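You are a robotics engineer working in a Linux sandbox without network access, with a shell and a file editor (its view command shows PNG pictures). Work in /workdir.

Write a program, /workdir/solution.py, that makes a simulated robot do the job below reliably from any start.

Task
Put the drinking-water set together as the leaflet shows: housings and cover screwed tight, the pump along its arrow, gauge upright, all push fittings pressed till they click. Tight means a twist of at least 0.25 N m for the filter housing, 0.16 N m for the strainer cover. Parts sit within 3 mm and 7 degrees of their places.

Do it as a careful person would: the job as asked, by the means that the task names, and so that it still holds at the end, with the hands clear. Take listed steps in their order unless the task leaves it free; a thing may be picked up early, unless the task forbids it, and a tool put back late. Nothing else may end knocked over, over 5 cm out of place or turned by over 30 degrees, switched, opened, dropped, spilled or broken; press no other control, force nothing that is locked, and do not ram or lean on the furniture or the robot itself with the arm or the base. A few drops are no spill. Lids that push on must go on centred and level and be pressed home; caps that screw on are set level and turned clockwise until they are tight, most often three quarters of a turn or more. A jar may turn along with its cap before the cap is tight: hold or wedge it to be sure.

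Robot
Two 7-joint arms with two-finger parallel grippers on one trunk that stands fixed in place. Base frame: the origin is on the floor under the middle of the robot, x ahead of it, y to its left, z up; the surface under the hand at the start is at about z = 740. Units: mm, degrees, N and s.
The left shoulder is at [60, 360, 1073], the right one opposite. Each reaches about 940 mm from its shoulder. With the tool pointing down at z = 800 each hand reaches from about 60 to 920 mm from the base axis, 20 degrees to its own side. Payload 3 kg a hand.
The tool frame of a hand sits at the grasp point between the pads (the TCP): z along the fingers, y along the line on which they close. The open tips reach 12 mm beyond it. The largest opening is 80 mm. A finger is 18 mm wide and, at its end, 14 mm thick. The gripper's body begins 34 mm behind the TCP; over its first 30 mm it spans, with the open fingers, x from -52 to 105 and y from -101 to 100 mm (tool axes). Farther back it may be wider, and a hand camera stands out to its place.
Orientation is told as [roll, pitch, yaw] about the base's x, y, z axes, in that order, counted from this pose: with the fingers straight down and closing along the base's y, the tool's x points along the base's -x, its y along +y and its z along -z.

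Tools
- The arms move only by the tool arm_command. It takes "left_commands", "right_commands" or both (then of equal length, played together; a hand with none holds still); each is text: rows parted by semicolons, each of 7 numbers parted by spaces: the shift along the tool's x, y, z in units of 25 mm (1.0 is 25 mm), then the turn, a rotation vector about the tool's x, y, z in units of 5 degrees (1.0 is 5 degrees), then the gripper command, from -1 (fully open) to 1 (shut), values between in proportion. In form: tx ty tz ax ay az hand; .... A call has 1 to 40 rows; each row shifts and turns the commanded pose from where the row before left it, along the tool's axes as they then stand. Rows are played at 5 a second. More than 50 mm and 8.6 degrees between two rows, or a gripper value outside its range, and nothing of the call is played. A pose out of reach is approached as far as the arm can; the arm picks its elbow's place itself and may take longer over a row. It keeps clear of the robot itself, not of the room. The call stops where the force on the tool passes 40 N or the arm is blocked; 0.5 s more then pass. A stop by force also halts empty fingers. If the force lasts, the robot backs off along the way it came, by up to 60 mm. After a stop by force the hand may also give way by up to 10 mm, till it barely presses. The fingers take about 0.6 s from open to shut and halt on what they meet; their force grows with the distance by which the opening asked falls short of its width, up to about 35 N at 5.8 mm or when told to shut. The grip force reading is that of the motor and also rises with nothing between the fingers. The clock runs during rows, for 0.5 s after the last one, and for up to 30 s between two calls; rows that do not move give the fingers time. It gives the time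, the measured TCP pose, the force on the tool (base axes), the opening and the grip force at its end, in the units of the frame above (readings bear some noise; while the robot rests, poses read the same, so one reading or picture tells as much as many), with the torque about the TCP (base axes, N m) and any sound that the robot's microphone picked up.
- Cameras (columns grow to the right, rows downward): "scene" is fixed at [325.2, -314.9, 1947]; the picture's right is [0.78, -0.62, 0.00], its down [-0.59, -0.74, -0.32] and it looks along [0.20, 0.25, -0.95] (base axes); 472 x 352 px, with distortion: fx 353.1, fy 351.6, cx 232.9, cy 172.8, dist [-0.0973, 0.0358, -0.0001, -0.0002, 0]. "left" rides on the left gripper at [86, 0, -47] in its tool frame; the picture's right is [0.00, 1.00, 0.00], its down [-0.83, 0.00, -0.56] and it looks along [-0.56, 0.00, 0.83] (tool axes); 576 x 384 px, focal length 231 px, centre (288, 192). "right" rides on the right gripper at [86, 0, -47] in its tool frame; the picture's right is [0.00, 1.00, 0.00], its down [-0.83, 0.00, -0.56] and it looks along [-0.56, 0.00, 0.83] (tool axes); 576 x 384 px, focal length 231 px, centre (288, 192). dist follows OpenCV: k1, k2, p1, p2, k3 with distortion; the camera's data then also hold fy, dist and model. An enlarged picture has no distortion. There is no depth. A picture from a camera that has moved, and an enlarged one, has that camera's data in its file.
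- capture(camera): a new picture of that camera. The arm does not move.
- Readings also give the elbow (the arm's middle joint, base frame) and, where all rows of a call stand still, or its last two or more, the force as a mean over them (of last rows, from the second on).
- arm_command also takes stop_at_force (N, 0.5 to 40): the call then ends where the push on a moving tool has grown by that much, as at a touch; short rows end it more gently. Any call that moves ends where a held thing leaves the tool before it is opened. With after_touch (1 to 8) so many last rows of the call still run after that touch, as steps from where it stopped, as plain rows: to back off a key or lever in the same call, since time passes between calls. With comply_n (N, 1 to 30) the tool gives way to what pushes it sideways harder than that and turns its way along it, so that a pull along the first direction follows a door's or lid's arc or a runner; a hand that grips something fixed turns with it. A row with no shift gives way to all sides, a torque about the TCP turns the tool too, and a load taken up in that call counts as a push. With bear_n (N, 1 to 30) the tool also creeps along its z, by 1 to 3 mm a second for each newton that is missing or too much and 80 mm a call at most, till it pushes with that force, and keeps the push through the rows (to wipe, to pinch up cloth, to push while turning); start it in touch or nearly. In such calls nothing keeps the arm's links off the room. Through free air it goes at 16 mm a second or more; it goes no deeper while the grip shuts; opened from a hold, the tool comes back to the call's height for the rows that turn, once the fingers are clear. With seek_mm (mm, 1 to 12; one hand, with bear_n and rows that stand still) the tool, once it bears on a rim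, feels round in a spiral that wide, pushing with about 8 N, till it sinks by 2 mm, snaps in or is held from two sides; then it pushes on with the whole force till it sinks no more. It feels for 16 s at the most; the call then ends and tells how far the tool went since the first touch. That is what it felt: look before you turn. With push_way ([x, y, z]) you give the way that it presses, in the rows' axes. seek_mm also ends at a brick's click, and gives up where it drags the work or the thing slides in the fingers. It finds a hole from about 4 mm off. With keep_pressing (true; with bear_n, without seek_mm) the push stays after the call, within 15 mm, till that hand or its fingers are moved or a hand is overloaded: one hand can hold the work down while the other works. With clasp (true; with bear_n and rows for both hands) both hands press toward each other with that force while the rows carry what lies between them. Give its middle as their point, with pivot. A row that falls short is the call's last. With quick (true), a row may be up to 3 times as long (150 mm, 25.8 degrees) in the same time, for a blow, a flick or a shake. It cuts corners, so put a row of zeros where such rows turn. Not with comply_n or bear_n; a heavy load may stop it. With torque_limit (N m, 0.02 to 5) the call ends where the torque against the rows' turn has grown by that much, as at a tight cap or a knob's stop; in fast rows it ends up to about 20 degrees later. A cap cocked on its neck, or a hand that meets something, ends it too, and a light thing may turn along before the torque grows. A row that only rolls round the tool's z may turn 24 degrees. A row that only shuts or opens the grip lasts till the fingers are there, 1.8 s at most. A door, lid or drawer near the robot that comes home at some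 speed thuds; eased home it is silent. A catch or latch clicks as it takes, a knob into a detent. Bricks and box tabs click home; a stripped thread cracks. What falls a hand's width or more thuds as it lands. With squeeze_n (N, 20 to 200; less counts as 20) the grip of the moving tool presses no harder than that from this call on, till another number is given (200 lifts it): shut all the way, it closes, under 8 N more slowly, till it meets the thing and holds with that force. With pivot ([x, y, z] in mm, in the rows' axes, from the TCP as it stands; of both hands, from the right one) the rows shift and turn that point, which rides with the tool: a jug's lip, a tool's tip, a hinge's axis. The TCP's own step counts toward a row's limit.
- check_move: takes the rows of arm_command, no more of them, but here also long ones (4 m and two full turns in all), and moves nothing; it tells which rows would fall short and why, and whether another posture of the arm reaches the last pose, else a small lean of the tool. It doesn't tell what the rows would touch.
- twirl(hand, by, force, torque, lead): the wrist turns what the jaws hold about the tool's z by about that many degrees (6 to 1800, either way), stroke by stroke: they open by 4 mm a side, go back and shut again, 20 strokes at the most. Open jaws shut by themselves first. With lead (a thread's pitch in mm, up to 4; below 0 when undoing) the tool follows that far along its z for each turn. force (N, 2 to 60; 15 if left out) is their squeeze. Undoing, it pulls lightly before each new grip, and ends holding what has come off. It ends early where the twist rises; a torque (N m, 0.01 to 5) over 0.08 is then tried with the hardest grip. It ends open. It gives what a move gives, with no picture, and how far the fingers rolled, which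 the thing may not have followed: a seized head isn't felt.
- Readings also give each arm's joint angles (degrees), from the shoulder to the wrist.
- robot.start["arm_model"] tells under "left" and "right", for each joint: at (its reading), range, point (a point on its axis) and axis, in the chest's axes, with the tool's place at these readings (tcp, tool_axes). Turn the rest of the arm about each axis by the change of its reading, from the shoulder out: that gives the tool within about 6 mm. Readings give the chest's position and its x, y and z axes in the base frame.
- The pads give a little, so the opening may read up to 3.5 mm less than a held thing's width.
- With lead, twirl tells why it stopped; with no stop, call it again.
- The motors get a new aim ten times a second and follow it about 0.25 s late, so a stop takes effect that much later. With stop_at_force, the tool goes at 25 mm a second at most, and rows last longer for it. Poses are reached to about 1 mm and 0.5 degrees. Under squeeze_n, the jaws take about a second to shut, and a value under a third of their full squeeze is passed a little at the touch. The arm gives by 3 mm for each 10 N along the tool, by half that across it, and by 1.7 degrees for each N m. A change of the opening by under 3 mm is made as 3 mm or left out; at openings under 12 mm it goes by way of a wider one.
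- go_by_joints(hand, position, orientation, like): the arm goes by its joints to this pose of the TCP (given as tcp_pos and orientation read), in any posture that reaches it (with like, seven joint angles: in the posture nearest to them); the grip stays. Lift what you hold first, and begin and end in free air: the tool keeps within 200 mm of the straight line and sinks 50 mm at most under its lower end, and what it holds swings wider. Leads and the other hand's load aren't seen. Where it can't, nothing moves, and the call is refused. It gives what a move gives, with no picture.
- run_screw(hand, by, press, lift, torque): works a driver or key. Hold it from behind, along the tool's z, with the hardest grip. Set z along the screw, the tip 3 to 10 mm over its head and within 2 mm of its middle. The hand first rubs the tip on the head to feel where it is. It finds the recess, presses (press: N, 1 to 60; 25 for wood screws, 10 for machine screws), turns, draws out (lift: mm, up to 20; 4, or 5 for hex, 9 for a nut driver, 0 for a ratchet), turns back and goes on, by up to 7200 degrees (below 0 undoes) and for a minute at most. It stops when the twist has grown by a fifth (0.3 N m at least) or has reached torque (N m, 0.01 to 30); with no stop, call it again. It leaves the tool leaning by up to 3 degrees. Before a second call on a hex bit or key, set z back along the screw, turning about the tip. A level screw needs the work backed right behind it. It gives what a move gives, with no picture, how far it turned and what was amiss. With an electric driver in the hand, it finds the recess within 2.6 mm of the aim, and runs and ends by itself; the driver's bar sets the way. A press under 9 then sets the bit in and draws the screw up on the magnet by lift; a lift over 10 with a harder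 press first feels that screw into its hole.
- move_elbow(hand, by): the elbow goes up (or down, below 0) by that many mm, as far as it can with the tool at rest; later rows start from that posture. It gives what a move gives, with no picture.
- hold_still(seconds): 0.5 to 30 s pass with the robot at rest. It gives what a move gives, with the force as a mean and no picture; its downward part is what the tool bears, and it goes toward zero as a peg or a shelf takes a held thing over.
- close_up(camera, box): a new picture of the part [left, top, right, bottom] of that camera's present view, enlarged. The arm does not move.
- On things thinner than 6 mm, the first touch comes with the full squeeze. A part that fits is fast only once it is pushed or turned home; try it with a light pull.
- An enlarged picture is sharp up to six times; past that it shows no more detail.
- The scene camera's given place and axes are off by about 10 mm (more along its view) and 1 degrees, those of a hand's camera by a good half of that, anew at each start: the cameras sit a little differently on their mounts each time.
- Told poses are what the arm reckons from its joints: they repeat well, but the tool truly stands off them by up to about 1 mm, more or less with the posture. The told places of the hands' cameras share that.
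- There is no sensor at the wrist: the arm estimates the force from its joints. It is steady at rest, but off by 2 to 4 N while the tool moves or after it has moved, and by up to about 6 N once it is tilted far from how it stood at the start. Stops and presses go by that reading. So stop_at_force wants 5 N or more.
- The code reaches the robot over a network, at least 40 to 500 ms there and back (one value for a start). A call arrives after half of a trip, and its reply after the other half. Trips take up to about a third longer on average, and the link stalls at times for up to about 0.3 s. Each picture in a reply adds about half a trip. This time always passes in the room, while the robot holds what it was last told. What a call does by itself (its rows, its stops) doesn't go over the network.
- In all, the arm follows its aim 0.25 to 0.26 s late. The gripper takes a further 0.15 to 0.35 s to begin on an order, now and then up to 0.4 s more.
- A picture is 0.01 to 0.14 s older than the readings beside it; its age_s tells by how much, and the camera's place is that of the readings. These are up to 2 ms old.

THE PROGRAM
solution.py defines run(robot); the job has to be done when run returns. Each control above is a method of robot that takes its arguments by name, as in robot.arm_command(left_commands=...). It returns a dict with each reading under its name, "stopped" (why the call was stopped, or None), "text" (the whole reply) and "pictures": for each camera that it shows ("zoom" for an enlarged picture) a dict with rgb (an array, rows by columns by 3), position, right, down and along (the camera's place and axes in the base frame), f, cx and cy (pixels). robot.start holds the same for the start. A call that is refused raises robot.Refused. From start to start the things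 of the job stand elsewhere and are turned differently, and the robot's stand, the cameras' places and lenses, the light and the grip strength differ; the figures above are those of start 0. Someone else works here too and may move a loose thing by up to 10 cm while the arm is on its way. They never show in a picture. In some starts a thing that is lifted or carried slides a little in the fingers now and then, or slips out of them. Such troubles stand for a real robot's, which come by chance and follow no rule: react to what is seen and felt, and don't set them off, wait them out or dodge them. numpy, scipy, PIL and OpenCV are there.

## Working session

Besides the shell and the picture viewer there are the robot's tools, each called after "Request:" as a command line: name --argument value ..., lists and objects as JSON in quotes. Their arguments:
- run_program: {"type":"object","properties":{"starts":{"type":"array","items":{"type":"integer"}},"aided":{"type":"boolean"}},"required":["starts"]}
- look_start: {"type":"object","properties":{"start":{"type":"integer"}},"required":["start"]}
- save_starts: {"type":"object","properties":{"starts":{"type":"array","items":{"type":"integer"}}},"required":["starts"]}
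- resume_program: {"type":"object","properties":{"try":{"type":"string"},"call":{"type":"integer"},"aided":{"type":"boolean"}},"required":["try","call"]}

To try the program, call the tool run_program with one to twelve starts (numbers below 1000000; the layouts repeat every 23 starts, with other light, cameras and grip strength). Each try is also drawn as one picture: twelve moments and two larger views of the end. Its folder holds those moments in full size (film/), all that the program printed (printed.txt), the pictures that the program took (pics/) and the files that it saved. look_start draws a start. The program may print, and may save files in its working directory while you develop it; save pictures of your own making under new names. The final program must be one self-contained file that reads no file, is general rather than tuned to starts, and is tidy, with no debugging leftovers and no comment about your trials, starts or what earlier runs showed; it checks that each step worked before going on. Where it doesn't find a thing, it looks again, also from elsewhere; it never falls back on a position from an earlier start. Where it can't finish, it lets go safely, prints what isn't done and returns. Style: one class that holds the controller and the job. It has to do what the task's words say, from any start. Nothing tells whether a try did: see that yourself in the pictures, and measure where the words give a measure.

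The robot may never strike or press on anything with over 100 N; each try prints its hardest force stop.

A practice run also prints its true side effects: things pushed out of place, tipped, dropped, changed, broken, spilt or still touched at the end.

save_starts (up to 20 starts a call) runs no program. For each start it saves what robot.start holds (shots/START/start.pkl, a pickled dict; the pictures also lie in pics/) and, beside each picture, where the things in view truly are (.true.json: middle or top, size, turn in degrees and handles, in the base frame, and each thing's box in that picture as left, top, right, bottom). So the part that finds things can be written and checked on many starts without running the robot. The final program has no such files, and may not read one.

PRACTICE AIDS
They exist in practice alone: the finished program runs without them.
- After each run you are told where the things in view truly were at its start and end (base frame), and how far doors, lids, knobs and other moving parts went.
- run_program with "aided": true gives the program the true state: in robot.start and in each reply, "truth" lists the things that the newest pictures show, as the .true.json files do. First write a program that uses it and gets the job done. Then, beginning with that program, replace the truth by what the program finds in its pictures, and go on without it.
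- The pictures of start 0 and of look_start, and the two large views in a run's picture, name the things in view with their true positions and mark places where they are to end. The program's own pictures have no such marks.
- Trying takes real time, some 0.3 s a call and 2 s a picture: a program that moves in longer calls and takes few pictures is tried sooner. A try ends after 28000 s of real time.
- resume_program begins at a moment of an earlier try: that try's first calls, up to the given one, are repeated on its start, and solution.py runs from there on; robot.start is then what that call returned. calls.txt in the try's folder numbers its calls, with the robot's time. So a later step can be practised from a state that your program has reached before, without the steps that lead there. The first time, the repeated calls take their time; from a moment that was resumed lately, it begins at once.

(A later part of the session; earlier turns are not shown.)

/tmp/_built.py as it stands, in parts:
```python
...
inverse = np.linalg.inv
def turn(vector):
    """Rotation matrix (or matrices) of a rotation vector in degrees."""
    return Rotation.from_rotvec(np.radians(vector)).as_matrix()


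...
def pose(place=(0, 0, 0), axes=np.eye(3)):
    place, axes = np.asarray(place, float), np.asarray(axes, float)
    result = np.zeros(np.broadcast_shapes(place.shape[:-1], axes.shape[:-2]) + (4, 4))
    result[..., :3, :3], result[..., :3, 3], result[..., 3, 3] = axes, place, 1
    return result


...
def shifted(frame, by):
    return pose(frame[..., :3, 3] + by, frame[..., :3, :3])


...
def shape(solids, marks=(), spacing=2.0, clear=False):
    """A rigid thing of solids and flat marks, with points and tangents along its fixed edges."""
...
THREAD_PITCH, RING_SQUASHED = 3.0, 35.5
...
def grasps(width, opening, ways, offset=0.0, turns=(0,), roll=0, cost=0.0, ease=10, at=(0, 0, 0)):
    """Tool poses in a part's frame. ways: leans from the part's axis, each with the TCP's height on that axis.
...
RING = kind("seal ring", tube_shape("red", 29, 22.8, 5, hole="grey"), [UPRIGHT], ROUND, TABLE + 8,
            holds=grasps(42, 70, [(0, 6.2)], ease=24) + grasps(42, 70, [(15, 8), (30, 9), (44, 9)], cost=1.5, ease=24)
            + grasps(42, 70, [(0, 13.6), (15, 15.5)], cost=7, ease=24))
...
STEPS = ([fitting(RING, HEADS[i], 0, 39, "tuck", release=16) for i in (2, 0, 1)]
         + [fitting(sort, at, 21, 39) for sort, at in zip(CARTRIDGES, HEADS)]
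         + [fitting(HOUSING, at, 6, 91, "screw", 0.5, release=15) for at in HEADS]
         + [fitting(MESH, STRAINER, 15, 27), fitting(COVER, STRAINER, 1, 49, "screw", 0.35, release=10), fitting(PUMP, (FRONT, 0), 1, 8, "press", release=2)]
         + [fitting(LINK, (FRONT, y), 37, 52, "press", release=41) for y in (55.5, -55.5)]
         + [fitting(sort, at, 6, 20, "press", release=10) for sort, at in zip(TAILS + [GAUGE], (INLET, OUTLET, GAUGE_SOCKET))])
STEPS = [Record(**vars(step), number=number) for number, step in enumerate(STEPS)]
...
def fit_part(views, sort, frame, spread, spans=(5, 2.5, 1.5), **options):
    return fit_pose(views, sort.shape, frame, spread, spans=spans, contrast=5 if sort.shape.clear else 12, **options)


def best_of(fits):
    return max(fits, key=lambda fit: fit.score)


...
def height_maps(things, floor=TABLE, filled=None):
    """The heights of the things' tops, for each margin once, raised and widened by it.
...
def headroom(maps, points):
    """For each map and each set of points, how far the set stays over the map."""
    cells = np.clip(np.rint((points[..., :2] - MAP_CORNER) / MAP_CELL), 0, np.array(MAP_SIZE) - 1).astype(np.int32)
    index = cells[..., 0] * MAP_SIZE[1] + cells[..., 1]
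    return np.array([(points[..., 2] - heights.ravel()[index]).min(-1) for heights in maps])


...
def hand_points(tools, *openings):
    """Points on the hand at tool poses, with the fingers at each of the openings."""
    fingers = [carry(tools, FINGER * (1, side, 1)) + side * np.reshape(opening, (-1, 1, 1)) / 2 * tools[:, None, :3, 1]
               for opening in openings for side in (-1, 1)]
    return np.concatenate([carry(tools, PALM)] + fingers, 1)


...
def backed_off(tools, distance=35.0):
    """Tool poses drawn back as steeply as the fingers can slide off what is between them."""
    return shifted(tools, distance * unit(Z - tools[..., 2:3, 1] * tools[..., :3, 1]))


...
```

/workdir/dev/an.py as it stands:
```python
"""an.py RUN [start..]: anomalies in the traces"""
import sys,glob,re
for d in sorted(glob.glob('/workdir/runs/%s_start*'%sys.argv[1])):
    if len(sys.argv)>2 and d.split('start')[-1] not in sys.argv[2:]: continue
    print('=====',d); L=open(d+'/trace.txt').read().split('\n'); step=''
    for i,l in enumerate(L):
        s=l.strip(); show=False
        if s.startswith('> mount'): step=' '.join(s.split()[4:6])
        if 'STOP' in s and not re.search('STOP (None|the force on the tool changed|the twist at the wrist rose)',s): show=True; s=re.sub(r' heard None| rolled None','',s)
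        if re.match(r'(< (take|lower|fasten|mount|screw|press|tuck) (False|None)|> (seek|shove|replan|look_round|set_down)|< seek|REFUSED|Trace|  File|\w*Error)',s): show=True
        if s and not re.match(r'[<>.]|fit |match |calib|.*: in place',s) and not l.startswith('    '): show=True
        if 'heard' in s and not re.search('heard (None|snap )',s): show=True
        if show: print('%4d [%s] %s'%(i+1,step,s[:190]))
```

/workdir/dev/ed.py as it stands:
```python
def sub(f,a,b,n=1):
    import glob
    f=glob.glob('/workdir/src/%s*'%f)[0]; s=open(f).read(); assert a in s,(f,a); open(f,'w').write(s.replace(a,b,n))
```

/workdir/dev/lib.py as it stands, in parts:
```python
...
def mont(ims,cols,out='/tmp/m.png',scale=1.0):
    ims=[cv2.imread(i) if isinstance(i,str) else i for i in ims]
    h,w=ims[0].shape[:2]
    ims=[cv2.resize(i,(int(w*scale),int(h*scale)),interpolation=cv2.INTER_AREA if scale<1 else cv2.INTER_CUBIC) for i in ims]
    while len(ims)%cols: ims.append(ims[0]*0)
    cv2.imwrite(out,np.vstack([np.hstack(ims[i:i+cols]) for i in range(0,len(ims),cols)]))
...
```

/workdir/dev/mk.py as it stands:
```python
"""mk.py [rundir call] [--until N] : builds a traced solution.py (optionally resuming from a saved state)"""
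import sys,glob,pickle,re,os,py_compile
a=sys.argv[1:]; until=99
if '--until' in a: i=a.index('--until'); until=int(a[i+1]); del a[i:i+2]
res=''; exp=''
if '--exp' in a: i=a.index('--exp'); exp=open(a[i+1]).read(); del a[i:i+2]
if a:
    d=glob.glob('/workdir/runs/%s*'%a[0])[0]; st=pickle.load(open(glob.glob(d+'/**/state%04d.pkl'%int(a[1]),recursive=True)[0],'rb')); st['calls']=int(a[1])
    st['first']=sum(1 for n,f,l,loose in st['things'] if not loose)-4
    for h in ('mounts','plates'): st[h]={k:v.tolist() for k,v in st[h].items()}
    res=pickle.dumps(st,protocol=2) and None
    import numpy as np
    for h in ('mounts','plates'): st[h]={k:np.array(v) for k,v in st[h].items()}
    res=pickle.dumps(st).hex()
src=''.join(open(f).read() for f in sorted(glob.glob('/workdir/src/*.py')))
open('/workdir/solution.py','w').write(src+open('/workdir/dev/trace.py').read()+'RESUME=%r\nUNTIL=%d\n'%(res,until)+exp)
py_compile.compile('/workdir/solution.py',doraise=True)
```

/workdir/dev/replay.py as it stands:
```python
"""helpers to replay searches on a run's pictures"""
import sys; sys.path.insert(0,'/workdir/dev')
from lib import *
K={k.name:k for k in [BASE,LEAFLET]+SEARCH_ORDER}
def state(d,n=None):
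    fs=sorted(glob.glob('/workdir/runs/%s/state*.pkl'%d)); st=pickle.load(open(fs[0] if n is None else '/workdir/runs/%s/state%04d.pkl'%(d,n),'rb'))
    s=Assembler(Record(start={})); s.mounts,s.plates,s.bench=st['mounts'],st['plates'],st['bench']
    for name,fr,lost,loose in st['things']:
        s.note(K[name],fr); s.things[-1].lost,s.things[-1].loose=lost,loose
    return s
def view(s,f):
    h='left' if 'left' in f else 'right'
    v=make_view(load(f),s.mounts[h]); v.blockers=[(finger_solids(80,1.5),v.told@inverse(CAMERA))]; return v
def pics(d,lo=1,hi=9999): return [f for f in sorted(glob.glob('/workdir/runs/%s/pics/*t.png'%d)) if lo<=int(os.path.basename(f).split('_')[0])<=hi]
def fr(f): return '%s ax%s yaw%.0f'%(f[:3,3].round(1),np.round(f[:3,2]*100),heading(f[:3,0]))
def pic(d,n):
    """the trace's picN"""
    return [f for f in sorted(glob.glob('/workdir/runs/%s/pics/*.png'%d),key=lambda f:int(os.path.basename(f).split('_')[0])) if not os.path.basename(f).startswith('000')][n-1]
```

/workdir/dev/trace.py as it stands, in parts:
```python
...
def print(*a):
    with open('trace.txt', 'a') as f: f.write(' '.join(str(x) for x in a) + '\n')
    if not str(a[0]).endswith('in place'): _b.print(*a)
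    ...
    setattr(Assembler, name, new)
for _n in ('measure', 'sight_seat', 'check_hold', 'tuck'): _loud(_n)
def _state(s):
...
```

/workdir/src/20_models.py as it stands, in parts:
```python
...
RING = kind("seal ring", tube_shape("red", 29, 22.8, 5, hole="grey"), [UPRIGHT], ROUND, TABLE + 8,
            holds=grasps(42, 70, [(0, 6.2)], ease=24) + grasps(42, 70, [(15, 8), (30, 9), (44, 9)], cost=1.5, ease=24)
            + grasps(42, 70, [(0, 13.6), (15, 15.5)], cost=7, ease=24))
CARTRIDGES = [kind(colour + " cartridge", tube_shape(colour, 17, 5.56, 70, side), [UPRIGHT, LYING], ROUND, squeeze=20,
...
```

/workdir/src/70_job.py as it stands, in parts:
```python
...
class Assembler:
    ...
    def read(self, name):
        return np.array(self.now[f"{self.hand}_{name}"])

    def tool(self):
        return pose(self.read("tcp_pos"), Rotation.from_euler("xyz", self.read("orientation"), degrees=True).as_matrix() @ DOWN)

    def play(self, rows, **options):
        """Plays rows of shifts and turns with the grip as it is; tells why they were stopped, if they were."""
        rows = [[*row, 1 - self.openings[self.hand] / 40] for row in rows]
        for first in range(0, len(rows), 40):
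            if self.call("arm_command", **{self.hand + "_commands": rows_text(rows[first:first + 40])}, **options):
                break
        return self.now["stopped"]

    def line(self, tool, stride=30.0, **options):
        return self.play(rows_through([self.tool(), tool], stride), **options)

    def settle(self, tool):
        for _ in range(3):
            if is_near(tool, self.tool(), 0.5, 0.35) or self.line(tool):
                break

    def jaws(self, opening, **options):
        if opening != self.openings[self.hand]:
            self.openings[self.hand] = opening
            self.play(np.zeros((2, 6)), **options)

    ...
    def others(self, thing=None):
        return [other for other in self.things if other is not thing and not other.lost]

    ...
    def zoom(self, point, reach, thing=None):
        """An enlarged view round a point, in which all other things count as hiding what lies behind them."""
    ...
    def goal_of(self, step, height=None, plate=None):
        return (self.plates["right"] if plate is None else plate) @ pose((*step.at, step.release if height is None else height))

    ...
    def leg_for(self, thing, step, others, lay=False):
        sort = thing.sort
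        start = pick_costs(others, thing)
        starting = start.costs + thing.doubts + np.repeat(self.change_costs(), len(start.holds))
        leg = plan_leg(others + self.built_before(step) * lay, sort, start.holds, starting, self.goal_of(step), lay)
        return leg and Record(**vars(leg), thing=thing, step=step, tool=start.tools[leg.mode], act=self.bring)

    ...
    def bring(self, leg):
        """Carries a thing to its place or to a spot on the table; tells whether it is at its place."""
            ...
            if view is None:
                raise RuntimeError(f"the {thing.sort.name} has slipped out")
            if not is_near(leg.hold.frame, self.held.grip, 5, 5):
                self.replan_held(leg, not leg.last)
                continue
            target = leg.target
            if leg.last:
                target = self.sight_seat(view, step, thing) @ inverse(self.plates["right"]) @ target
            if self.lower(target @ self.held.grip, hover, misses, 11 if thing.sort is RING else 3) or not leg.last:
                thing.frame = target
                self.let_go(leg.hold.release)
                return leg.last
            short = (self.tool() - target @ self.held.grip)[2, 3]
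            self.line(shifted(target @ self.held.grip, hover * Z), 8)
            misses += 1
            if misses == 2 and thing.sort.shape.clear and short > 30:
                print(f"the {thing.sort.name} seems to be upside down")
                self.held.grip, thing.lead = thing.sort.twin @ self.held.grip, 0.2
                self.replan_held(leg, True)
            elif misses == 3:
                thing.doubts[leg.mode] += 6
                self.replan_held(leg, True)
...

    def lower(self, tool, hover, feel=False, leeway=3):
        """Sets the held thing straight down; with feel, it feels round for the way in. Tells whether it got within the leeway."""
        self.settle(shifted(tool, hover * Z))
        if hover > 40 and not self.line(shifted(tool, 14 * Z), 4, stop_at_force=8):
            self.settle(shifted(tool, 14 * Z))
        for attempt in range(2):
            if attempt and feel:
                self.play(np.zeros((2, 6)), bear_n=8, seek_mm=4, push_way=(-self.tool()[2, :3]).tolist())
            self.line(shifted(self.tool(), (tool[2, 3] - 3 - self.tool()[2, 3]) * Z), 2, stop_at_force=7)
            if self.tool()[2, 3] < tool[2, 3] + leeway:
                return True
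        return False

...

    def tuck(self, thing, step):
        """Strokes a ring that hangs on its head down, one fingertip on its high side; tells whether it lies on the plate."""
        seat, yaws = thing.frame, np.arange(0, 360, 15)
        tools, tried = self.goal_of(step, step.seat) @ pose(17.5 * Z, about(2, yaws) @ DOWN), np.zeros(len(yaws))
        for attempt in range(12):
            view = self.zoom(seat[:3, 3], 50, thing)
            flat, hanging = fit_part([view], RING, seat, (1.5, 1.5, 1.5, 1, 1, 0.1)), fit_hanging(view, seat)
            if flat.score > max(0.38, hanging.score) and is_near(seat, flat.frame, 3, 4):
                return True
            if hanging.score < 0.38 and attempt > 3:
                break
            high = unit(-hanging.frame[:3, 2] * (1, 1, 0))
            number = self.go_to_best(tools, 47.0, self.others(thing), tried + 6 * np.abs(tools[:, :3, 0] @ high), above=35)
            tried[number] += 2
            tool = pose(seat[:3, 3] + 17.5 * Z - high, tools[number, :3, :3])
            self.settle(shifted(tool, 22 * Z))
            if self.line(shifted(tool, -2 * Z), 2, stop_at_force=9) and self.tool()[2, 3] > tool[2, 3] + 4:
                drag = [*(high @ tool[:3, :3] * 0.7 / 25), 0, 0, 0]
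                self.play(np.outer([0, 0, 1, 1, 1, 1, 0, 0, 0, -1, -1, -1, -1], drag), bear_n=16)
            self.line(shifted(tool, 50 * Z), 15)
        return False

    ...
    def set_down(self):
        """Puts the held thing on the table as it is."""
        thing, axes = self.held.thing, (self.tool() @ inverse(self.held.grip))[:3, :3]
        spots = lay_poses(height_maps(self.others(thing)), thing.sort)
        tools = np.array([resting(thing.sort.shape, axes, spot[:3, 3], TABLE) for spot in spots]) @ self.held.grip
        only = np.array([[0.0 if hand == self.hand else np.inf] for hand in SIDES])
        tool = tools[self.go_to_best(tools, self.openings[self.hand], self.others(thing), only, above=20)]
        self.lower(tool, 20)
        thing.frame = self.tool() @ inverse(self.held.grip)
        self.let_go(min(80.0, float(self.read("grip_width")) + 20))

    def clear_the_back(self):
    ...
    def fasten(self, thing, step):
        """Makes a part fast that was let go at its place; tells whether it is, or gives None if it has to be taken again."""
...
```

```bash
cd /workdir; grep -v "^ *match\|plate score" runs/054_start39/trace.txt | sed -n 22,140p | cut -c1-230
```

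```text
    filter housing [ 794.3 -371.9  767.5] ax[  9. 100.   0.] yaw89
    filter housing [ 934.9 -369.7  767.5] ax[-23. -97.   0.] yaw-98
    filter housing [862.4 250.8 769.6] ax[-92.  39.   0.] yaw157
    strainer cover [494.  142.7 760. ] ax[-14.  99.   0.] yaw99
> mount t=52 c=32 0 seal ring
  > bring t=52 c=32 seal ring left 15h>15h mode 3 cost 4.3 last True from [655.5 355.2 747.4] ax[ -0.   0. 100.] yaw-21 to [ 712.8 -137.8  778.9] ax[  0.   0. 100.] yaw-15
      fit pic16  score 0.82 n199 [ 0.1  0.1  0.3  0.  -0.1  0. ]
      . arm_command {'squeeze_n': 200} c=44 t=100.9 tcp [656.2 355.7 755.7] F [-0.1  1.1  1.4] w 34.2 heard None rolled None STOP None
    < take True [655.7 355.2 747.6] ax[ -0.   0. 100.] yaw-21 w 34.2
    fit pic17  score 0.47 n179 [-0.2  0.1  0.8  0.1  0.1  0.4]
    fit pic17  score 0.59 n179 [ 0.   0.   1.4  0.2 -2.3  2. ]
      . arm_command {'stop_at_force': 7} c=53 t=116.5 tcp [ 710.1 -137.3  793. ] F [ 0.2 -0.9  0.2] w 49.9 heard None rolled None STOP the force on the tool changed by as much as was 
    < lower True off [-1.  -0.1  3.3] F [ 0.2 -0.9  0.2]
  < bring True
    > tuck t=120 c=56 
      fit pic18  score 0.14 n171 [-1.2  0.   0.1 -0.2 -0.2 -0. ]
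      hanging 0.18 high at 98
      fit pic19  score 0.08 n147 [ 0.2 -0.3 -0.8 -0.1  0.1  0. ]
      hanging 0.16 high at -70
      fit pic20  score 0.11 n147 [-0.7  0.   0.2  0.2  0.1  0. ]
      hanging 0.21 high at 56
      fit pic21  score 0.12 n147 [-1.   0.5 -0.6 -0.1 -0.2 -0. ]
      hanging 0.21 high at -115
      fit pic22  score 0.11 n148 [ 1.  -1.3  0.1 -0.3  0.1  0. ]
      hanging 0.18 high at 120
    < tuck False
    > seek t=178 c=91 seal ring
looking for the seal ring
      > look_round t=178 c=91 [ 712.  -137.4  740. ]
    < seek True [ 712.  -137.4  764.3] ax[  0.  -0. 100.] yaw-15
  < fasten False [-0.6  0.4  0.2]
< mount False
> mount t=242 c=127 1 seal ring
  > bring t=242 c=127 seal ring left 0>0 mode 0 cost 3.3 last True from [745.7 355.4 747.1] ax[ -0.   0. 100.] yaw14 to [712.7  38.2 778.8] ax[  0.   0. 100.] yaw-75
      fit pic39  score 0.75 n201 [-0.3 -0.1  0.9 -0.  -0.1  0. ]
      . arm_command {'stop_at_force': 9} c=135 t=253.5 tcp [745.2 356.1 766. ] F [-0.8  0.3  1.4] w 70.1 heard None rolled None STOP the force on the tool changed by as much as was 
      . arm_command {'stop_at_force': 9} c=136 t=254.8 tcp [745.3 356.1 766.2] F [-1.1  0.7  0.7] w 70.1 heard None rolled None STOP the force on the tool changed by as much as was 
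    < take False [745.4 355.3 748. ] ax[ -0.   0. 100.] yaw14 w 70.1
  < bring False
  > bring t=256 c=137 seal ring left 0>0 mode 0 cost 3.6 last True from [745.4 355.3 748. ] ax[ -0.   0. 100.] yaw14 to [712.7  38.2 778.8] ax[  0.   0. 100.] yaw-75
      fit pic40  score 0.75 n201 [ 0.1 -0.1 -0.   0.   0.1 -0. ]
      . arm_command {'stop_at_force': 9} c=144 t=267.8 tcp [745.9 355.7 765.9] F [0.2 0.7 0.8] w 70.1 heard None rolled None STOP the force on the tool changed by as much as was 
      . arm_command {'stop_at_force': 9} c=145 t=269.1 tcp [746.6 355.  765.8] F [-0.2  1.3  1.6] w 70.1 heard None rolled None STOP the force on the tool changed by as much as was 
    < take False [745.6 355.2 747.9] ax[ -0.   0. 100.] yaw14 w 70.1
  < bring False
  > bring t=270 c=146 seal ring left 15h>15h mode 3 cost 3.9 last True from [565.5 355.2 747.1] ax[ -0.   0. 100.] yaw-37 to [712.7  38.2 778.8] ax[  0.   0. 100.] yaw60
      fit pic41  score 0.73 n199 [ 1.5 -0.1  0.7  0.  -0.2  0. ]
      . arm_command {'stop_at_force': 9} c=152 t=281.8 tcp [567.1 355.4 770.3] F [-0.6  2.4  1.8] w 70.1 heard None rolled None STOP the force on the tool changed by as much as was 
      . arm_command {'stop_at_force': 9} c=153 t=283.0 tcp [567.2 355.4 770.3] F [-2.   1.8  1.6] w 70.1 heard None rolled None STOP the force on the tool changed by as much as was 
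    < take False [567.  355.1 747.9] ax[ -0.   0. 100.] yaw-37 w 70.1
  < bring False
  > bring t=284 c=154 seal ring left 15l>15l mode 2 cost 4.6 last True from [567.  355.1 747.9] ax[ -0.   0. 100.] yaw-37 to [712.7  38.2 778.8] ax[  0.   0. 100.] yaw-90
      fit pic42  score 0.79 n208 [-0.2 -0.4  0.3  0.   0.1 -0. ]
      . arm_command {'stop_at_force': 9} c=163 t=297.8 tcp [566.5 354.5 772. ] F [0.6 1.2 2.3] w 70.1 heard None rolled None STOP the force on the tool changed by as much as was 
      . arm_command {'stop_at_force': 9} c=164 t=299.0 tcp [566.6 354.8 771.8] F [-0.8  1.6  3.3] w 70.1 heard None rolled None STOP the force on the tool changed by as much as was 
    < take False [566.7 354.7 748.1] ax[ -0.   0. 100.] yaw-37 w 70.1
  < bring False
  > bring t=300 c=165 seal ring left 44h>44h mode 7 cost 4.8 last True from [566.7 354.7 748.1] ax[ -0.   0. 100.] yaw-37 to [712.7  38.2 778.8] ax[  0.   0. 100.] yaw-120
      fit pic43  score 0.51 n182 [ 1.3 -0.8  0.2  0.1  0.   0. ]
      . arm_command {'stop_at_force': 9} c=174 t=314.4 tcp [568.5 353.7 774.5] F [-0.2  3.7  1.7] w 70.1 heard None rolled None STOP the force on the tool changed by as much as was 
      . arm_command {'stop_at_force': 9} c=175 t=315.6 tcp [568.9 353.7 774. ] F [-0.1  3.7  2. ] w 70.1 heard None rolled None STOP the force on the tool changed by as much as was 
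    < take False [568.  354.  748.3] ax[ -0.  -0. 100.] yaw-37 w 70.1
  < bring False
  > bring t=317 c=176 seal ring left 15h>15h mode 3 cost 4.9 last True from [745.6 355.2 747.9] ax[ -0.   0. 100.] yaw14 to [712.7  38.2 778.8] ax[  0.   0. 100.] yaw60
      fit pic44  score 0.73 n199 [ 1.7  0.1 -0.1  0.   0.2 -0. ]
      . arm_command {'stop_at_force': 9} c=185 t=331.1 tcp [747.7 355.8 770.5] F [-0.1 -1.8  1. ] w 70.1 heard None rolled None STOP the force on the tool changed by as much as was 
      . arm_command {'stop_at_force': 9} c=186 t=332.4 tcp [747.5 355.6 770.3] F [-0.2 -1.6  1. ] w 70.1 heard None rolled None STOP the force on the tool changed by as much as was 
    < take False [747.2 355.3 747.9] ax[  0.   0. 100.] yaw14 w 70.1
  < bring False
  > bring t=334 c=187 seal ring left 15h>15h mode 3 cost 5.3 last True from [747.2 355.3 747.9] ax[  0.   0. 100.] yaw14 to [712.7  38.2 778.8] ax[  0.   0. 100.] yaw60
      fit pic45  score 0.69 n199 [ 1.  -0.2  0.1 -0.  -0.1  0. ]
      . arm_command {'stop_at_force': 9} c=196 t=346.9 tcp [749.  355.1 770.7] F [0.3 2.4 1.7] w 70.1 heard None rolled None STOP the force on the tool changed by as much as was 
      . arm_command {'stop_at_force': 9} c=197 t=348.1 tcp [748.7 355.2 770.4] F [-0.4  0.4  3.6] w 70.1 heard None rolled None STOP the force on the tool changed by as much as was 
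    < take False [748.3 355.1 748. ] ax[ -0.   0. 100.] yaw14 w 70.1
  < bring False
  > bring t=349 c=198 seal ring left 30l>30l mode 4 cost 5.4 last True from [748.3 355.1 748. ] ax[ -0.   0. 100.] yaw14 to [712.7  38.2 778.8] ax[  0.   0. 100.] yaw-105
      fit pic46  score 0.79 n202 [ 0.1 -0.   0.1  0.  -0.2  0. ]
      . arm_command {'stop_at_force': 9} c=207 t=360.9 tcp [749.  356.4 778. ] F [ 0.8 -2.7  1. ] w 70.1 heard None rolled None STOP the force on the tool changed by as much as was 
      . arm_command {'stop_at_force': 9} c=208 t=362.1 tcp [748.9 356.  778. ] F [ 1.4 -2.4  1.5] w 70.1 heard None rolled None STOP the force on the tool changed by as much as was 
    < take False [748.4 355.1 748.1] ax[ -0.  -0. 100.] yaw14 w 70.1
  < bring False
  > bring t=363 c=209 seal ring left 44h>44h mode 7 cost 6.0 last True from [748.4 355.1 748.1] ax[ -0.  -0. 100.] yaw14 to [712.7  38.2 778.8] ax[  0.   0. 100.] yaw-120
      fit pic47  score 0.45 n176 [-0.1 -0.9 -0.3 -0.  -0.  -0. ]
      . arm_command {'stop_at_force': 9} c=217 t=375.1 tcp [748.  353.4 774.2] F [ 0.4 -1.6  1.5] w 70.1 heard None rolled None STOP the force on the tool changed by as much as was 
      . arm_command {'stop_at_force': 9} c=218 t=376.4 tcp [747.9 353.5 774.2] F [-0.3 -1.8  1.2] w 70.1 heard None rolled None STOP the force on the tool changed by as much as was 
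    < take False [748.3 354.2 747.8] ax[ -0.   0. 100.] yaw14 w 70.1
  < bring False
  > bring t=378 c=219 seal ring left 30h>30h mode 5 cost 6.7 last True from [568.  354.  748.3] ax[ -0.  -0. 100.] yaw-37 to [712.7  38.2 778.8] ax[  0.   0. 100.] yaw60
      fit pic48  score 0.74 n192 [ 2.2  2.7 -0.4 -0.  -0.1 -0. ]
      . arm_command {'stop_at_force': 9} c=226 t=388.3 tcp [570.5 357.  775.1] F [0.4 2.  2.2] w 70.1 heard None rolled None STOP the force on the tool changed by as much as was 
      . arm_command {'stop_at_force': 9} c=227 t=389.6 tcp [570.5 357.3 774.9] F [-1.2  1.4  2.5] w 70.1 heard None rolled None STOP the force on the tool changed by as much as was 
    < take False [570.3 356.6 747.9] ax[ -0.  -0. 100.] yaw-37 w 70.1
  < bring False
  > bring t=391 c=228 seal ring left 30l>30l mode 4 cost 6.5 last True from [570.3 356.6 747.9] ax[ -0.  -0. 100.] yaw-37 to [712.7  38.2 778.8] ax[  0.   0. 100.] yaw-105
      fit pic49  score 0.77 n202 [ 0.4  0.3  0.1 -0.5  0.2 -0.3]
      . arm_command {'stop_at_force': 9} c=237 t=404.4 tcp [570.9 357.2 777.4] F [1.3 2.5 2. ] w 70.1 heard None rolled None STOP the force on the tool changed by as much as was 
      . arm_command {'stop_at_force': 9} c=238 t=405.6 tcp [571.1 356.9 777.3] F [1.  1.8 2.7] w 70.1 heard None rolled None STOP the force on the tool changed by as much as was 
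    < take False [570.7 356.9 748. ] ax[  0.   1. 100.] yaw-37 w 70.1
  < bring False
  > bring t=407 c=239 seal ring left 44h>44h mode 7 cost 6.4 last True from [570.7 356.9 748. ] ax[  0.   1. 100.] yaw-37 to [712.7  38.2 778.8] ax[  0.   0. 100.] yaw-120
      fit pic50  score 0.45 n183 [ 1.  -0.9  0.   0.  -0.  -0. ]
      . arm_command {'stop_at_force': 9} c=245 t=418.6 tcp [572.3 355.9 774.2] F [0.5 3.6 1.2] w 70.1 heard None rolled None STOP the force on the tool changed by as much as was 
      . arm_command {'stop_at_force': 9} c=246 t=419.7 tcp [572.3 355.9 774.2] F [-0.2  3.   1.5] w 70.1 heard None rolled None STOP the force on the tool changed by as much as was 
    < take False [571.7 356.1 748. ] ax[  0.   1. 100.] yaw-37 w 70.1
  < bring False
  > bring t=421 c=247 seal ring left 15l>15l mode 2 cost 7.5 last True from [748.3 354.2 747.8] ax[ -0.   0. 100.] yaw14 to [712.7  38.2 778.8] ax[  0.   0. 100.] yaw-90
      fit pic51  score 0.80 n200 [-1.1 -4.2  0.4  0.  -0.   0. ]
      . arm_command {'stop_at_force': 9} c=256 t=432.8 tcp [746.8 350.5 771.1] F [ 1.  -0.8  2. ] w 70.1 heard None rolled None STOP the force on the tool changed by as much as was 
      . arm_command {'stop_at_force': 9} c=257 t=434.0 tcp [747.3 350.2 771. ] F [ 1.3 -1.8  0.4] w 70.1 heard None rolled None STOP the force on the tool changed by as much as was 
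    < take False [747.2 350.1 748.1] ax[ -0.  -0. 100.] yaw14 w 70.1
  < bring False
  > bring t=435 c=258 seal ring left 44h>44h mode 7 cost 8.3 last True from [571.7 356.1 748. ] ax[  0.   1. 100.] yaw-37 to [712.7  38.2 778.8] ax[  0.   0. 100.] yaw-120
      fit pic52  score 0.44 n184 [ 2.1  0.5  0.2  0.  -0.   0. ]
      . arm_command {'stop_at_force': 9} c=264 t=444.0 tcp [574.3 357.7 775.3] F [-0.8  3.5  1.9] w 70.1 heard None rolled None STOP the force on the tool changed by as much as was 
      . arm_command {'stop_at_force': 9} c=265 t=445.2 tcp [574.3 356.  773.6] F [-0.3  4.6  1.6] w 70.1 heard None rolled None STOP the force on the tool changed by as much as was 
    < take False [573.8 356.6 748.1] ax[  0.   1. 100.] yaw-37 w 70.1
  < bring False
stopped: the seal ring can't be brought to its place
not done: seal ring, seal ring, seal ring, white cartridge, black cartridge, orange cartridge, filter housing, filter housing, filter housing, strainer mesh, strainer cover, pump, link pipe, link pipe, blue hose tail, green hose t
```

View /workdir/runs/054_start39/film.png

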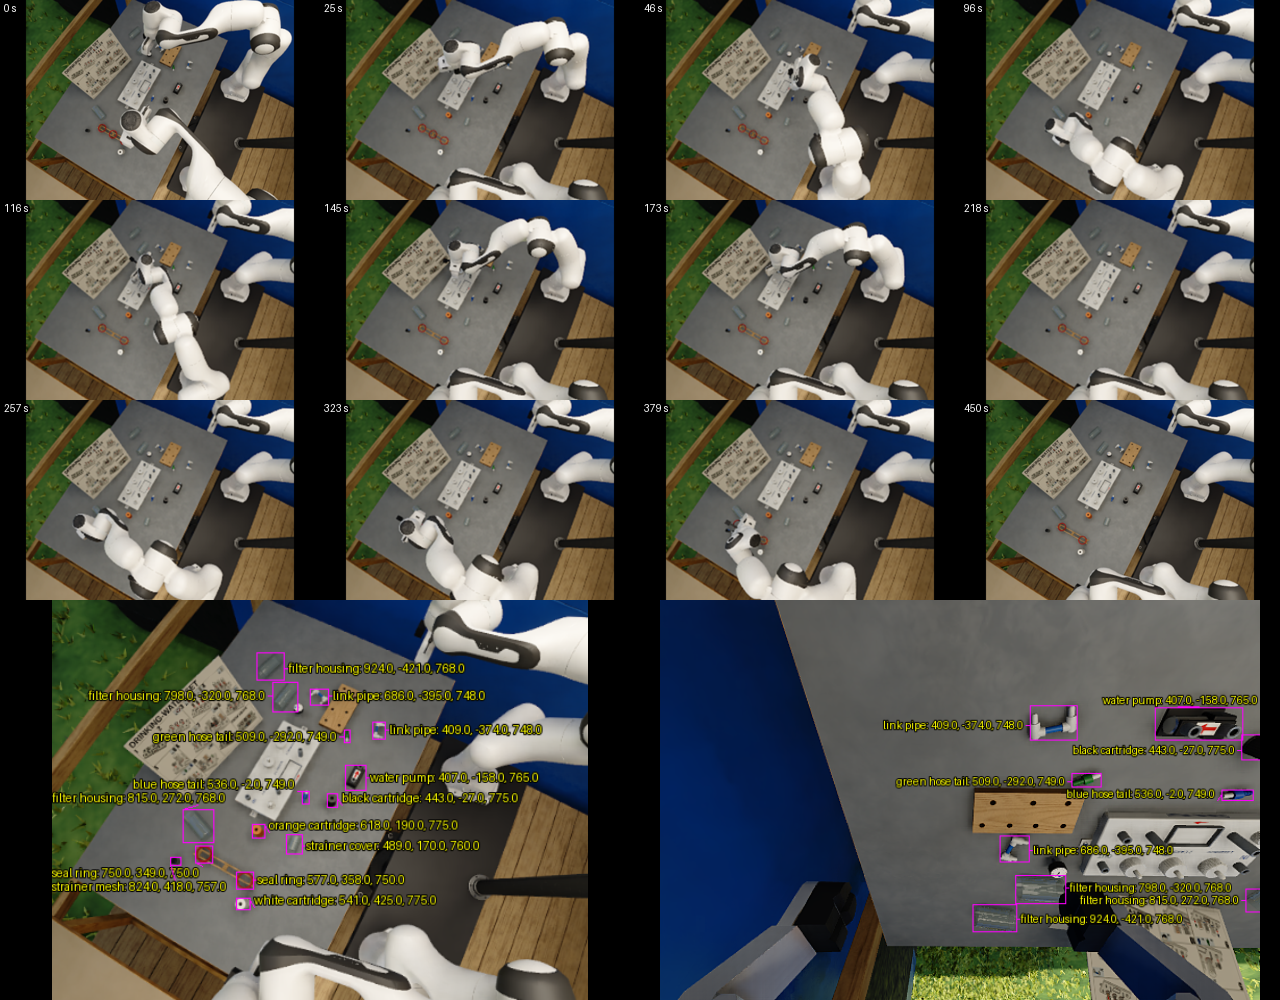

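```bash
cd /workdir && cat > /tmp/t3.py <<'EOF'
import sys; sys.path.insert(0,'/workdir/dev')
from replay import *
d=sys.argv[1]
fs=[pic(d,int(n)) for n in sys.argv[2:]]; print([os.path.basename(f) for f in fs])
mont(fs,3 if len(fs)>4 else 2,'/tmp/m.png',0.8 if len(fs)>4 else 1)
EOF
cp /tmp/t3.py dev/pm.py; python3 dev/pm.py 054_start39 16 17 18 32 33 39
```

```text
['046_zoom.png', '062_zoom.png', '071_zoom.png', '140_left.png', '142_left.png', '158_zoom.png']
```

View /tmp/m.png

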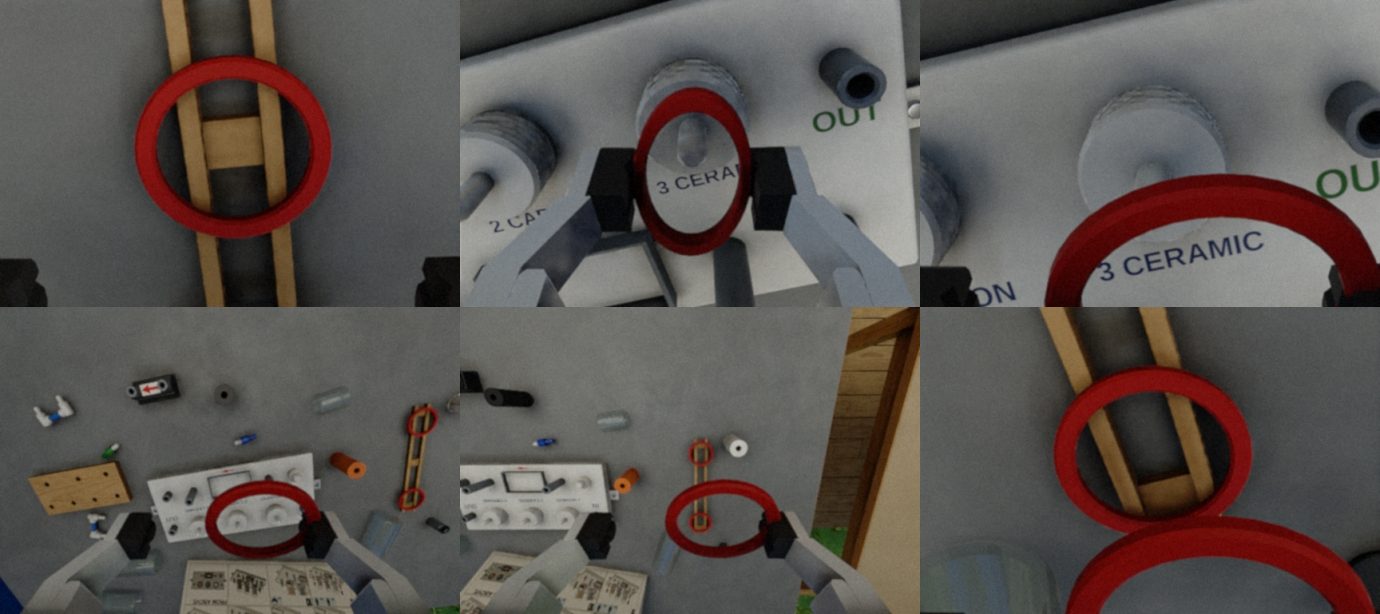

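```bash
cd /workdir && cat > /tmp/e4.py <<'EOF'
import sys; sys.path.insert(0,'/workdir/dev')
from ed import sub
s=open('/workdir/src/70_job.py').read()
old=s[s.index('            if self.lower(target @'):s.index('            self.line(shifted(target @ self.held.grip, hover * Z), 8)')]
sub('70',old,'''            short = self.lower(target @ self.held.grip, hover, misses)
            if short < (11 if thing.sort is RING else 3) or not leg.last:
                thing.frame = target
                if self.let_go(leg.hold.release):
                    return leg.last
                continue
''')
s=open('/workdir/src/70_job.py').read()
old=s[s.index('    def lower('):s.index('    def tuck(')]
sub('70',old,'''    def lower(self, tool, hover, feel=False):
        """Sets the held thing straight down and gives how far it fell short; with feel, it feels round for the way in."""
        self.settle(shifted(tool, hover * Z))
        if hover > 40 and not self.line(shifted(tool, 14 * Z), 4, stop_at_force=8):
            self.settle(shifted(tool, 14 * Z))
        for attempt in range(2):
            if attempt and feel:
                self.play(np.zeros((2, 6)), bear_n=8, seek_mm=4, push_way=(-self.tool()[2, :3]).tolist())
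            self.line(shifted(self.tool(), (tool[2, 3] - 3 - self.tool()[2, 3]) * Z), 2, stop_at_force=7)
            if self.tool()[2, 3] < tool[2, 3] + 3:
                break
        return self.tool()[2, 3] - tool[2, 3]

    def let_go(self, opening):
        """Opens the jaws and leaves; tells whether the thing stayed behind.

        Beside a cup the jaws sink a little first, which strips it off a pad that it clings to. A ring that clings is gripped again.
        """
        held, tool, self.held = self.held, self.tool(), None
        self.jaws(opening)
        if held.thing.sort.shape.clear:
            room = headroom(height_maps(self.others())[:1], hand_points(tool[None], opening)).item()
            self.line(shifted(tool, -np.clip(room - 2, 2, 8) * Z), 3, stop_at_force=9)
        self.line(backed_off(tool), 12)
        self.line(shifted(self.tool(), 25 * Z))
        if held.thing.sort is RING and self.clings(held):
            print("the ring clings to a pad")
            self.jaws(RING_SQUASHED)
            self.held = held
        return self.held is None

    def clings(self, held):
        """Whether a ring that was let go shows beside one of the open pads."""
        view, aside = self.zoom(self.tool()[:3, 3], 60, held.thing), self.read("grip_width") / 2 - RING.solids[0].half[0] + 2
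        frames = [self.tool() @ pose(side * aside * Y) @ inverse(held.grip) for side in (-1, 1)]
        return best_of(fit_part([view], RING, frame, (3, 3, 3, 6, 6, 6), (8, 4, 2), guesses=1500) for frame in frames).score > 0.42

''')
sub('70','''        self.let_go(min(80.0, float(self.read("grip_width")) + 20))
''','''        self.let_go(min(80.0, float(self.read("grip_width")) + (38 if thing.sort is RING else 20)))
''')
sub('20','''holds=grasps(42, 70, [(0, 6.2)], ease=24) + grasps(42, 70, [(15, 8), (30, 9), (44, 9)], cost=1.5, ease=24)
            + grasps(42, 70, [(0, 13.6), (15, 15.5)], cost=7, ease=24))''','''holds=grasps(42, 72, [(0, 6.2)], ease=30) + grasps(42, 72, [(15, 8), (30, 9), (44, 9)], cost=1.5, ease=30)
            + grasps(42, 72, [(0, 13.6), (15, 15.5)], cost=7, ease=30))''')
EOF
python3 /tmp/e4.py; sed -i "s/for _n in ('measure', 'sight_seat', 'check_hold', 'tuck')/for _n in ('measure', 'sight_seat', 'check_hold', 'tuck', 'clings')/" dev/trace.py
cat > /tmp/exp1.py <<'EOF'

def experiment(s):
    s.hand='left'; s.openings['left']=66.
    th=min([t for t in s.things if t.sort is RING and t.loose],key=lambda t:abs(t.frame[0,3]-655)); st=STEPS[0]
    leg=s.leg_for(th,st,s.others(th)); 
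    hold=RING.holds[3]; leg.hold=hold; leg.target=s.goal_of(st)@pose(axes=turn(-15*Z))
    held=Record(thing=th,grip=hold.frame,width=34.2)
    c=s.clings(held); print(c)
    s.jaws(RING_SQUASHED); s.held=held
    s.take=lambda leg: True
    print(s.bring(leg)); print(s.fasten(th,st))
EOF
python3 dev/mk.py 054_start39 32 --exp /tmp/exp1.py; python3 dev/an.py 054 58 23 34 36 40 2>&1 | cut -c1-210 | head -120
```

```text
===== /workdir/runs/054_start23
 190 [7 filter] < take False [ 866.7 -331.9  769.2] ax[ 96. -26.  -0.] yaw166 w 80.0
 360 [11 pump] . go_by_joints {} c=560 t=1063.8 tcp [ 664.8 -126.2  967. ] F [ 0.1  4.7 -2.3] w 23.7 heard thud STOP the held thing left the tool; the commanded pose
 361 [11 pump] the arm was stopped: stopped (right hand): the held thing left the tool; the commanded pose is now the measured one
 362 [11 pump] > seek t=1065 c=561 pump
 363 [11 pump] looking for the pump
 364 [11 pump] > look_round t=1065 c=561 [ 667.5 -134.6  740. ]
 366 [11 pump] > look_round t=1072 c=566 [ 748.4 -285.1  762.4]
 368 [11 pump] < seek False [ 760.4 -329.8  763.1] ax[-26.  95. -15.] yaw105
 369 [11 pump] > shove t=1081 c=570 pump right 0 open 0 by [ 26.7 -96.4   0. ]
 374 [11 pump] > seek t=1106 c=578 pump
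 375 [11 pump] looking for the pump
 376 [11 pump] > look_round t=1106 c=578 [ 787.1 -426.2  740. ]
 378 [11 pump] < seek False [ 786.3 -421.3  762.8] ax[-28.  94. -17.] yaw107
 392 [11 pump] > replan_held t=1142 c=599 grip off [-9.2 -0.4  4.1] [-0.9  9.4 -1.5]
 407 [11 pump] < take False [ 741.5 -323.5  740.2] ax[  0.   0. 100.] yaw-88 w 80.0
 421 [11 pump] > replan_held t=1181 c=628 grip off [-0.3 -0.1  6.2] [ 1.1  1.2 -0.6]
 472 [13 link] < lower False off [ 0.1 -0.4  5.1] F [-0.1  0.   1.1]
 483 [13 link] < lower False off [ 1.1 -0.1  6.6] F [ 0.3 -0.1  1.8]
 488 [13 link] . arm_command {'bear_n': 8, 'seek_mm': 4, 'push_way': [0.6520984038303922, -0.011908256583643055, 0.7580408070460273]} c=753 t=1365.4 tcp [ 614.  -106.2  830.1] F [-0.9  0.1  1.9] w 69.5 STO
 570 [16 gauge] the set is together
 571 [16 gauge] cpu 104 calls 910
===== /workdir/runs/054_start34
 138 [4 black] . arm_command {} c=163 t=267.6 tcp [586.6 405.9 930.1] F [ 0.6  0.4 -1. ] w 20.5 heard thud STOP the held thing left the tool; the commanded pose
 139 [4 black] the arm was stopped: stopped in row 4 (left hand): the held thing left the tool; the commanded pose is now the measured one
 140 [4 black] > seek t=269 c=164 black cartridge
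 141 [4 black] looking for the black cartridge
 142 [4 black] > look_round t=269 c=164 [586.8 405.7 740. ]
 144 [4 black] < seek False [611.  393.2 757. ] ax[ 88. -48.  -0.] yaw151
 184 [6 filter] . arm_command {} c=232 t=368.9 tcp [482.  175.3 878.9] F [-0.4 -1.1 -0.7] w 0.0 STOP the held thing left the tool; the commanded pose
 185 [6 filter] the arm was stopped: stopped in row 4 (left hand): the held thing left the tool; the commanded pose is now the measured one
 186 [6 filter] > seek t=370 c=233 filter housing
 187 [6 filter] looking for the filter housing
 188 [6 filter] > look_round t=370 c=233 [406.5 218.  740. ]
 190 [6 filter] < seek False [400.3 218.8 770.7] ax[ 87. -50.  -0.] yaw150
 269 [8 filter] . arm_command {} c=392 t=729.9 tcp [ 818.4 -524.8  877.4] F [ 0.  -0.5 -0.6] w 0.0 STOP the held thing left the tool; the commanded pose
 270 [8 filter] the arm was stopped: stopped in row 4 (right hand): the held thing left the tool; the commanded pose is now the measured one
 271 [8 filter] > seek t=731 c=393 filter housing
 272 [8 filter] looking for the filter housing
 273 [8 filter] > look_round t=731 c=393 [ 777.7 -493.   740. ]
 275 [8 filter] < seek False [ 778.2 -476.5  769.3] ax[ 78. -62.  -0.] yaw142
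 380 [10 strainer] < take False [491.3 163.5 760.1] ax[87. 50. -0.] yaw120 w 61.6
 461 [12 link] . go_by_joints {} c=736 t=1399.9 tcp [ 545.1 -215.5  877.1] F [-0.6 -0.8  1.1] w 29.9 heard thud STOP the held thing left the tool; the commanded pose
 462 [12 link] the arm was stopped: stopped (right hand): the held thing left the tool; the commanded pose is now the measured one
 463 [12 link] > seek t=1401 c=737 link pipe
 464 [12 link] looking for the link pipe
 465 [12 link] > look_round t=1401 c=737 [ 547.5 -200.6  740. ]
 467 [12 link] < seek False [ 541.7 -176.7  748.9] ax[ 11. -99.  -0.] yaw113
 586 [16 gauge] the set is together
 587 [16 gauge] cpu 93 calls 977
===== /workdir/runs/054_start36
  84 [1 seal] > replan_held t=164 c=95 grip off [-2.4 -0.4  6.9] [0.  2.2 0.7]
 173 [6 filter] . arm_command {} c=227 t=333.6 tcp [676.3 219.3 901.6] F [ 1.5 -0.4  2.7] w 0.0 STOP the held thing left the tool; the commanded pose
 174 [6 filter] the arm was stopped: stopped in row 5 (left hand): the held thing left the tool; the commanded pose is now the measured one
 175 [6 filter] > seek t=335 c=228 filter housing
 176 [6 filter] looking for the filter housing
 177 [6 filter] > look_round t=335 c=228 [661.1 301.5 740. ]
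 179 [6 filter] < seek False [671.6 283.9 770.5] ax[ 22. -97.  -0.] yaw103
 245 [7 filter] < take False [ 486.2 -201.   769. ] ax[  1. 100.  -0.] yaw-92 w 78.3
 402 [11 pump] < take False [500.1 469.6 740.3] ax[  1.  -0. 100.] yaw180 w 80.0
 409 [11 pump] > seek t=1173 c=651 pump
 410 [11 pump] looking for the pump
 411 [11 pump] > look_round t=1173 c=651 [500.1 469.6 740. ]
 413 [11 pump] < seek False [557.  456.  740.4] ax[ -1.  -0. 100.] yaw180
 414 [11 pump] < take False [557.  456.  740.4] ax[ -1.  -0. 100.] yaw180 w 80.0
 546 [16 gauge] the set is together
 547 [16 gauge] cpu 90 calls 877
===== /workdir/runs/054_start40
  22 [] > look_round t=50 c=32 [ 994.6 -372.5  769.9]
  50 [0 seal] > seek t=108 c=41 seal ring
  51 [0 seal] looking for the seal ring
  52 [0 seal] > look_round t=108 c=41 [556.7 267.9 740. ]
  55 [0 seal] < seek False [550.  267.7 748.6] ax[ -0.  -0. 100.] yaw10
  56 [0 seal] < take False [550.  267.7 748.6] ax[ -0.  -0. 100.] yaw10 w 79.9
  71 [0 seal] . arm_command {'bear_n': 16} c=84 t=170.5 tcp [ 712.6 -238.3  793.6] F [-0.5 -1.6  0.8] w 46.6 STOP the force on the tool passed its limit at 40 N (
  85 [1 seal] < take False [729.4 252.2 747.9] ax[ -0.   0. 100.] yaw6 w 70.0
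 106 [2 seal] < take False [640.3 259.6 747.8] ax[ -0.   0. 100.] yaw0 w 69.5
 242 [8 filter] < take False [ 994.7 -371.6  768.2] ax[-73. -69.  -0.] yaw27 w 77.8
 255 [8 filter] REFUSED go_by_joints it found no way there; nothing moved
 302 [10 strainer] < take False [711.9 363.9 760.1] ax[93. 38. -0.] yaw-72 w 62.3
 313 [10 strainer] < take False [718.1 365.1 760.5] ax[94. 34.  0.] yaw30 w 62.3
 324 [10 strainer] < take False [726.6 368.1 760.6] ax[98. 21.  0.] yaw18 w 62.3
 337 [10 strainer] < take False [726.1 367.4 760.7] ax[98. 18.  0.] yaw19 w 62.3
 348 [10 strainer] < take False [732.8 366.5 760.6] ax[98. 19.  0.] yaw19 w 62.3
 360 [10 strainer] < take False [735.7 365.6 761. ] ax[97. 23.  0.] yaw23 w 62.5
 371 [10 strainer] > seek t=922 c=503 strainer cover
 372 [10 strainer] looking for the strainer cover
 373 [10 strainer] > look_round t=922 c=503 [735.7 365.6 740. ]
 375 [10 strainer] < seek False [735.2 371.2 761.6] ax[-66.  75.   0.] yaw131
 376 [10 strainer] < take False [735.2 371.2 761.6] ax[-66.  75.   0.] yaw131 w 79.9
 521 [15 green] < take False [ 473.2 -136.2  749.5] ax[-86. -51.   0.] yaw-148 w 40.5
 527 [15 green] REFUSED go_by_joints it found no way there; nothing moved
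 538 [15 green] . arm_command {'bear_n': 24, 'push_way': [0.0017453283658983082, -0.0069812496648967584, 0.9999741076557993]} c=854 t=1515.8 tcp [ 713.5 -301.7  828.6] F [ 0.5 -2.  -1.1] w 0.0 heard snap ST
 566 [16 gauge] the set is together
 567 [16 gauge] cpu 114 calls 896
===== /workdir/runs/054_start58
 180 [7 filter] REFUSED go_by_joints it found no way there; nothing moved
 189 [7 filter] < lower False off [0.2 0.4 6.5] F [-0.6  0.4 -0.6]
 198 [7 filter] . arm_command {'bear_n': 8, 'seek_mm': 4, 'push_way': [-0.8396198645344133, 0.009479701266886964, 0.5430917218510188]} c=261 t=542.0 tcp [711.8 -49.7 862.5] F [ 0.  -0.2 -0.2] w 55.8 STOP it
 384 [13 link] REFUSED go_by_joints it found no way there; nothing moved
 454 [16 gauge] < take False [ 443.7 -478.   741.1] ax[  0.   0. 100.] yaw56 w 58.5
 477 [16 gauge] the set is together
 478 [16 gauge] cpu 87 calls 801
```

Request:
resume_program --try "054_start39" --call 56

```text
start 39: the program ran to its end; ended at 125 s after 5 calls; force stops 0; side effects: wf seal1 is still touched; picture: runs/055_start39/film.png
truly, at the start (base frame, mm): seal ring middle [565.0, 355.0, 750.0], turned -90.0 degrees; white cartridge middle [541.0, 425.0, 775.0], turned -101.0 degrees; seal ring middle [655.0, 355.0, 750.0], turned -90.0 degrees; black cartridge middle [443.0, -27.0, 775.0], turned 78.0 degrees; seal ring middle [745.0, 355.0, 750.0], turned -90.0 degrees; orange cartridge middle [618.0, 190.0, 775.0], turned 137.0 degrees; strainer mesh middle [824.0, 418.0, 757.0], turned -65.0 degrees; filter housing middle [798.0, -320.0, 768.0], turned -67.0 degrees; filter housing middle [924.0, -421.0, 768.0], turned 76.0 degrees; filter housing middle [815.0, 272.0, 768.0], turned -19.0 degrees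; strainer cover middle [489.0, 170.0, 760.0], turned -82.0 degrees; water pump middle [407.0, -158.0, 765.0], turned -90.0 degrees; link pipe middle [409.0, -374.0, 748.0], turned 103.0 degrees; blue hose tail middle [536.0, -2.0, 749.0], turned -170.0 degrees; link pipe middle [686.0, -395.0, 748.0], turned -18.0 degrees; green hose tail middle [509.0, -292.0, 749.0], turned 25.0 degrees
truly, at the end (base frame, mm): seal ring middle [565.0, 355.0, 750.0], turned -90.0 degrees; white cartridge middle [541.0, 425.0, 775.0], turned -101.0 degrees; seal ring middle [715.0, -141.0, 812.0], turned 75.0 degrees; black cartridge middle [443.0, -27.0, 775.0], turned 78.0 degrees; seal ring middle [745.0, 355.0, 750.0], turned -90.0 degrees; orange cartridge middle [618.0, 190.0, 775.0], turned 137.0 degrees; strainer mesh middle [824.0, 418.0, 757.0], turned -65.0 degrees; filter housing middle [798.0, -320.0, 768.0], turned -67.0 degrees; filter housing middle [924.0, -421.0, 768.0], turned 76.0 degrees; filter housing middle [815.0, 272.0, 768.0], turned -19.0 degrees; strainer cover middle [489.0, 170.0, 760.0], turned -82.0 degrees; water pump middle [407.0, -158.0, 765.0], turned -90.0 degrees; link pipe middle [409.0, -374.0, 748.0], turned 103.0 degrees; blue hose tail middle [536.0, -2.0, 749.0], turned -170.0 degrees; link pipe middle [686.0, -395.0, 748.0], turned -18.0 degrees; green hose tail middle [509.0, -292.0, 749.0], turned 25.0 degrees
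False
Traceback (most recent call last):
  File "solution.py", line 1957, in run
    if 'experiment' in globals(): s.survey(); experiment(s)
                                              ~~~~~~~~~~^^^
  File "solution.py", line 1974, in experiment
    print(s.bring(leg)); print(s.fasten(th,st))
          ~~~~~~~^^^^^
  File "solution.py", line 1869, in new
    try: r = old(s, *a, **k)
             ~~~^^^^^^^^^^^^
  File "solution.py", line 1600, in bring
    raise RuntimeError(f"the {thing.sort.name} has slipped out")
RuntimeError: the seal ring has slipped out

cpu 1 calls 37
```

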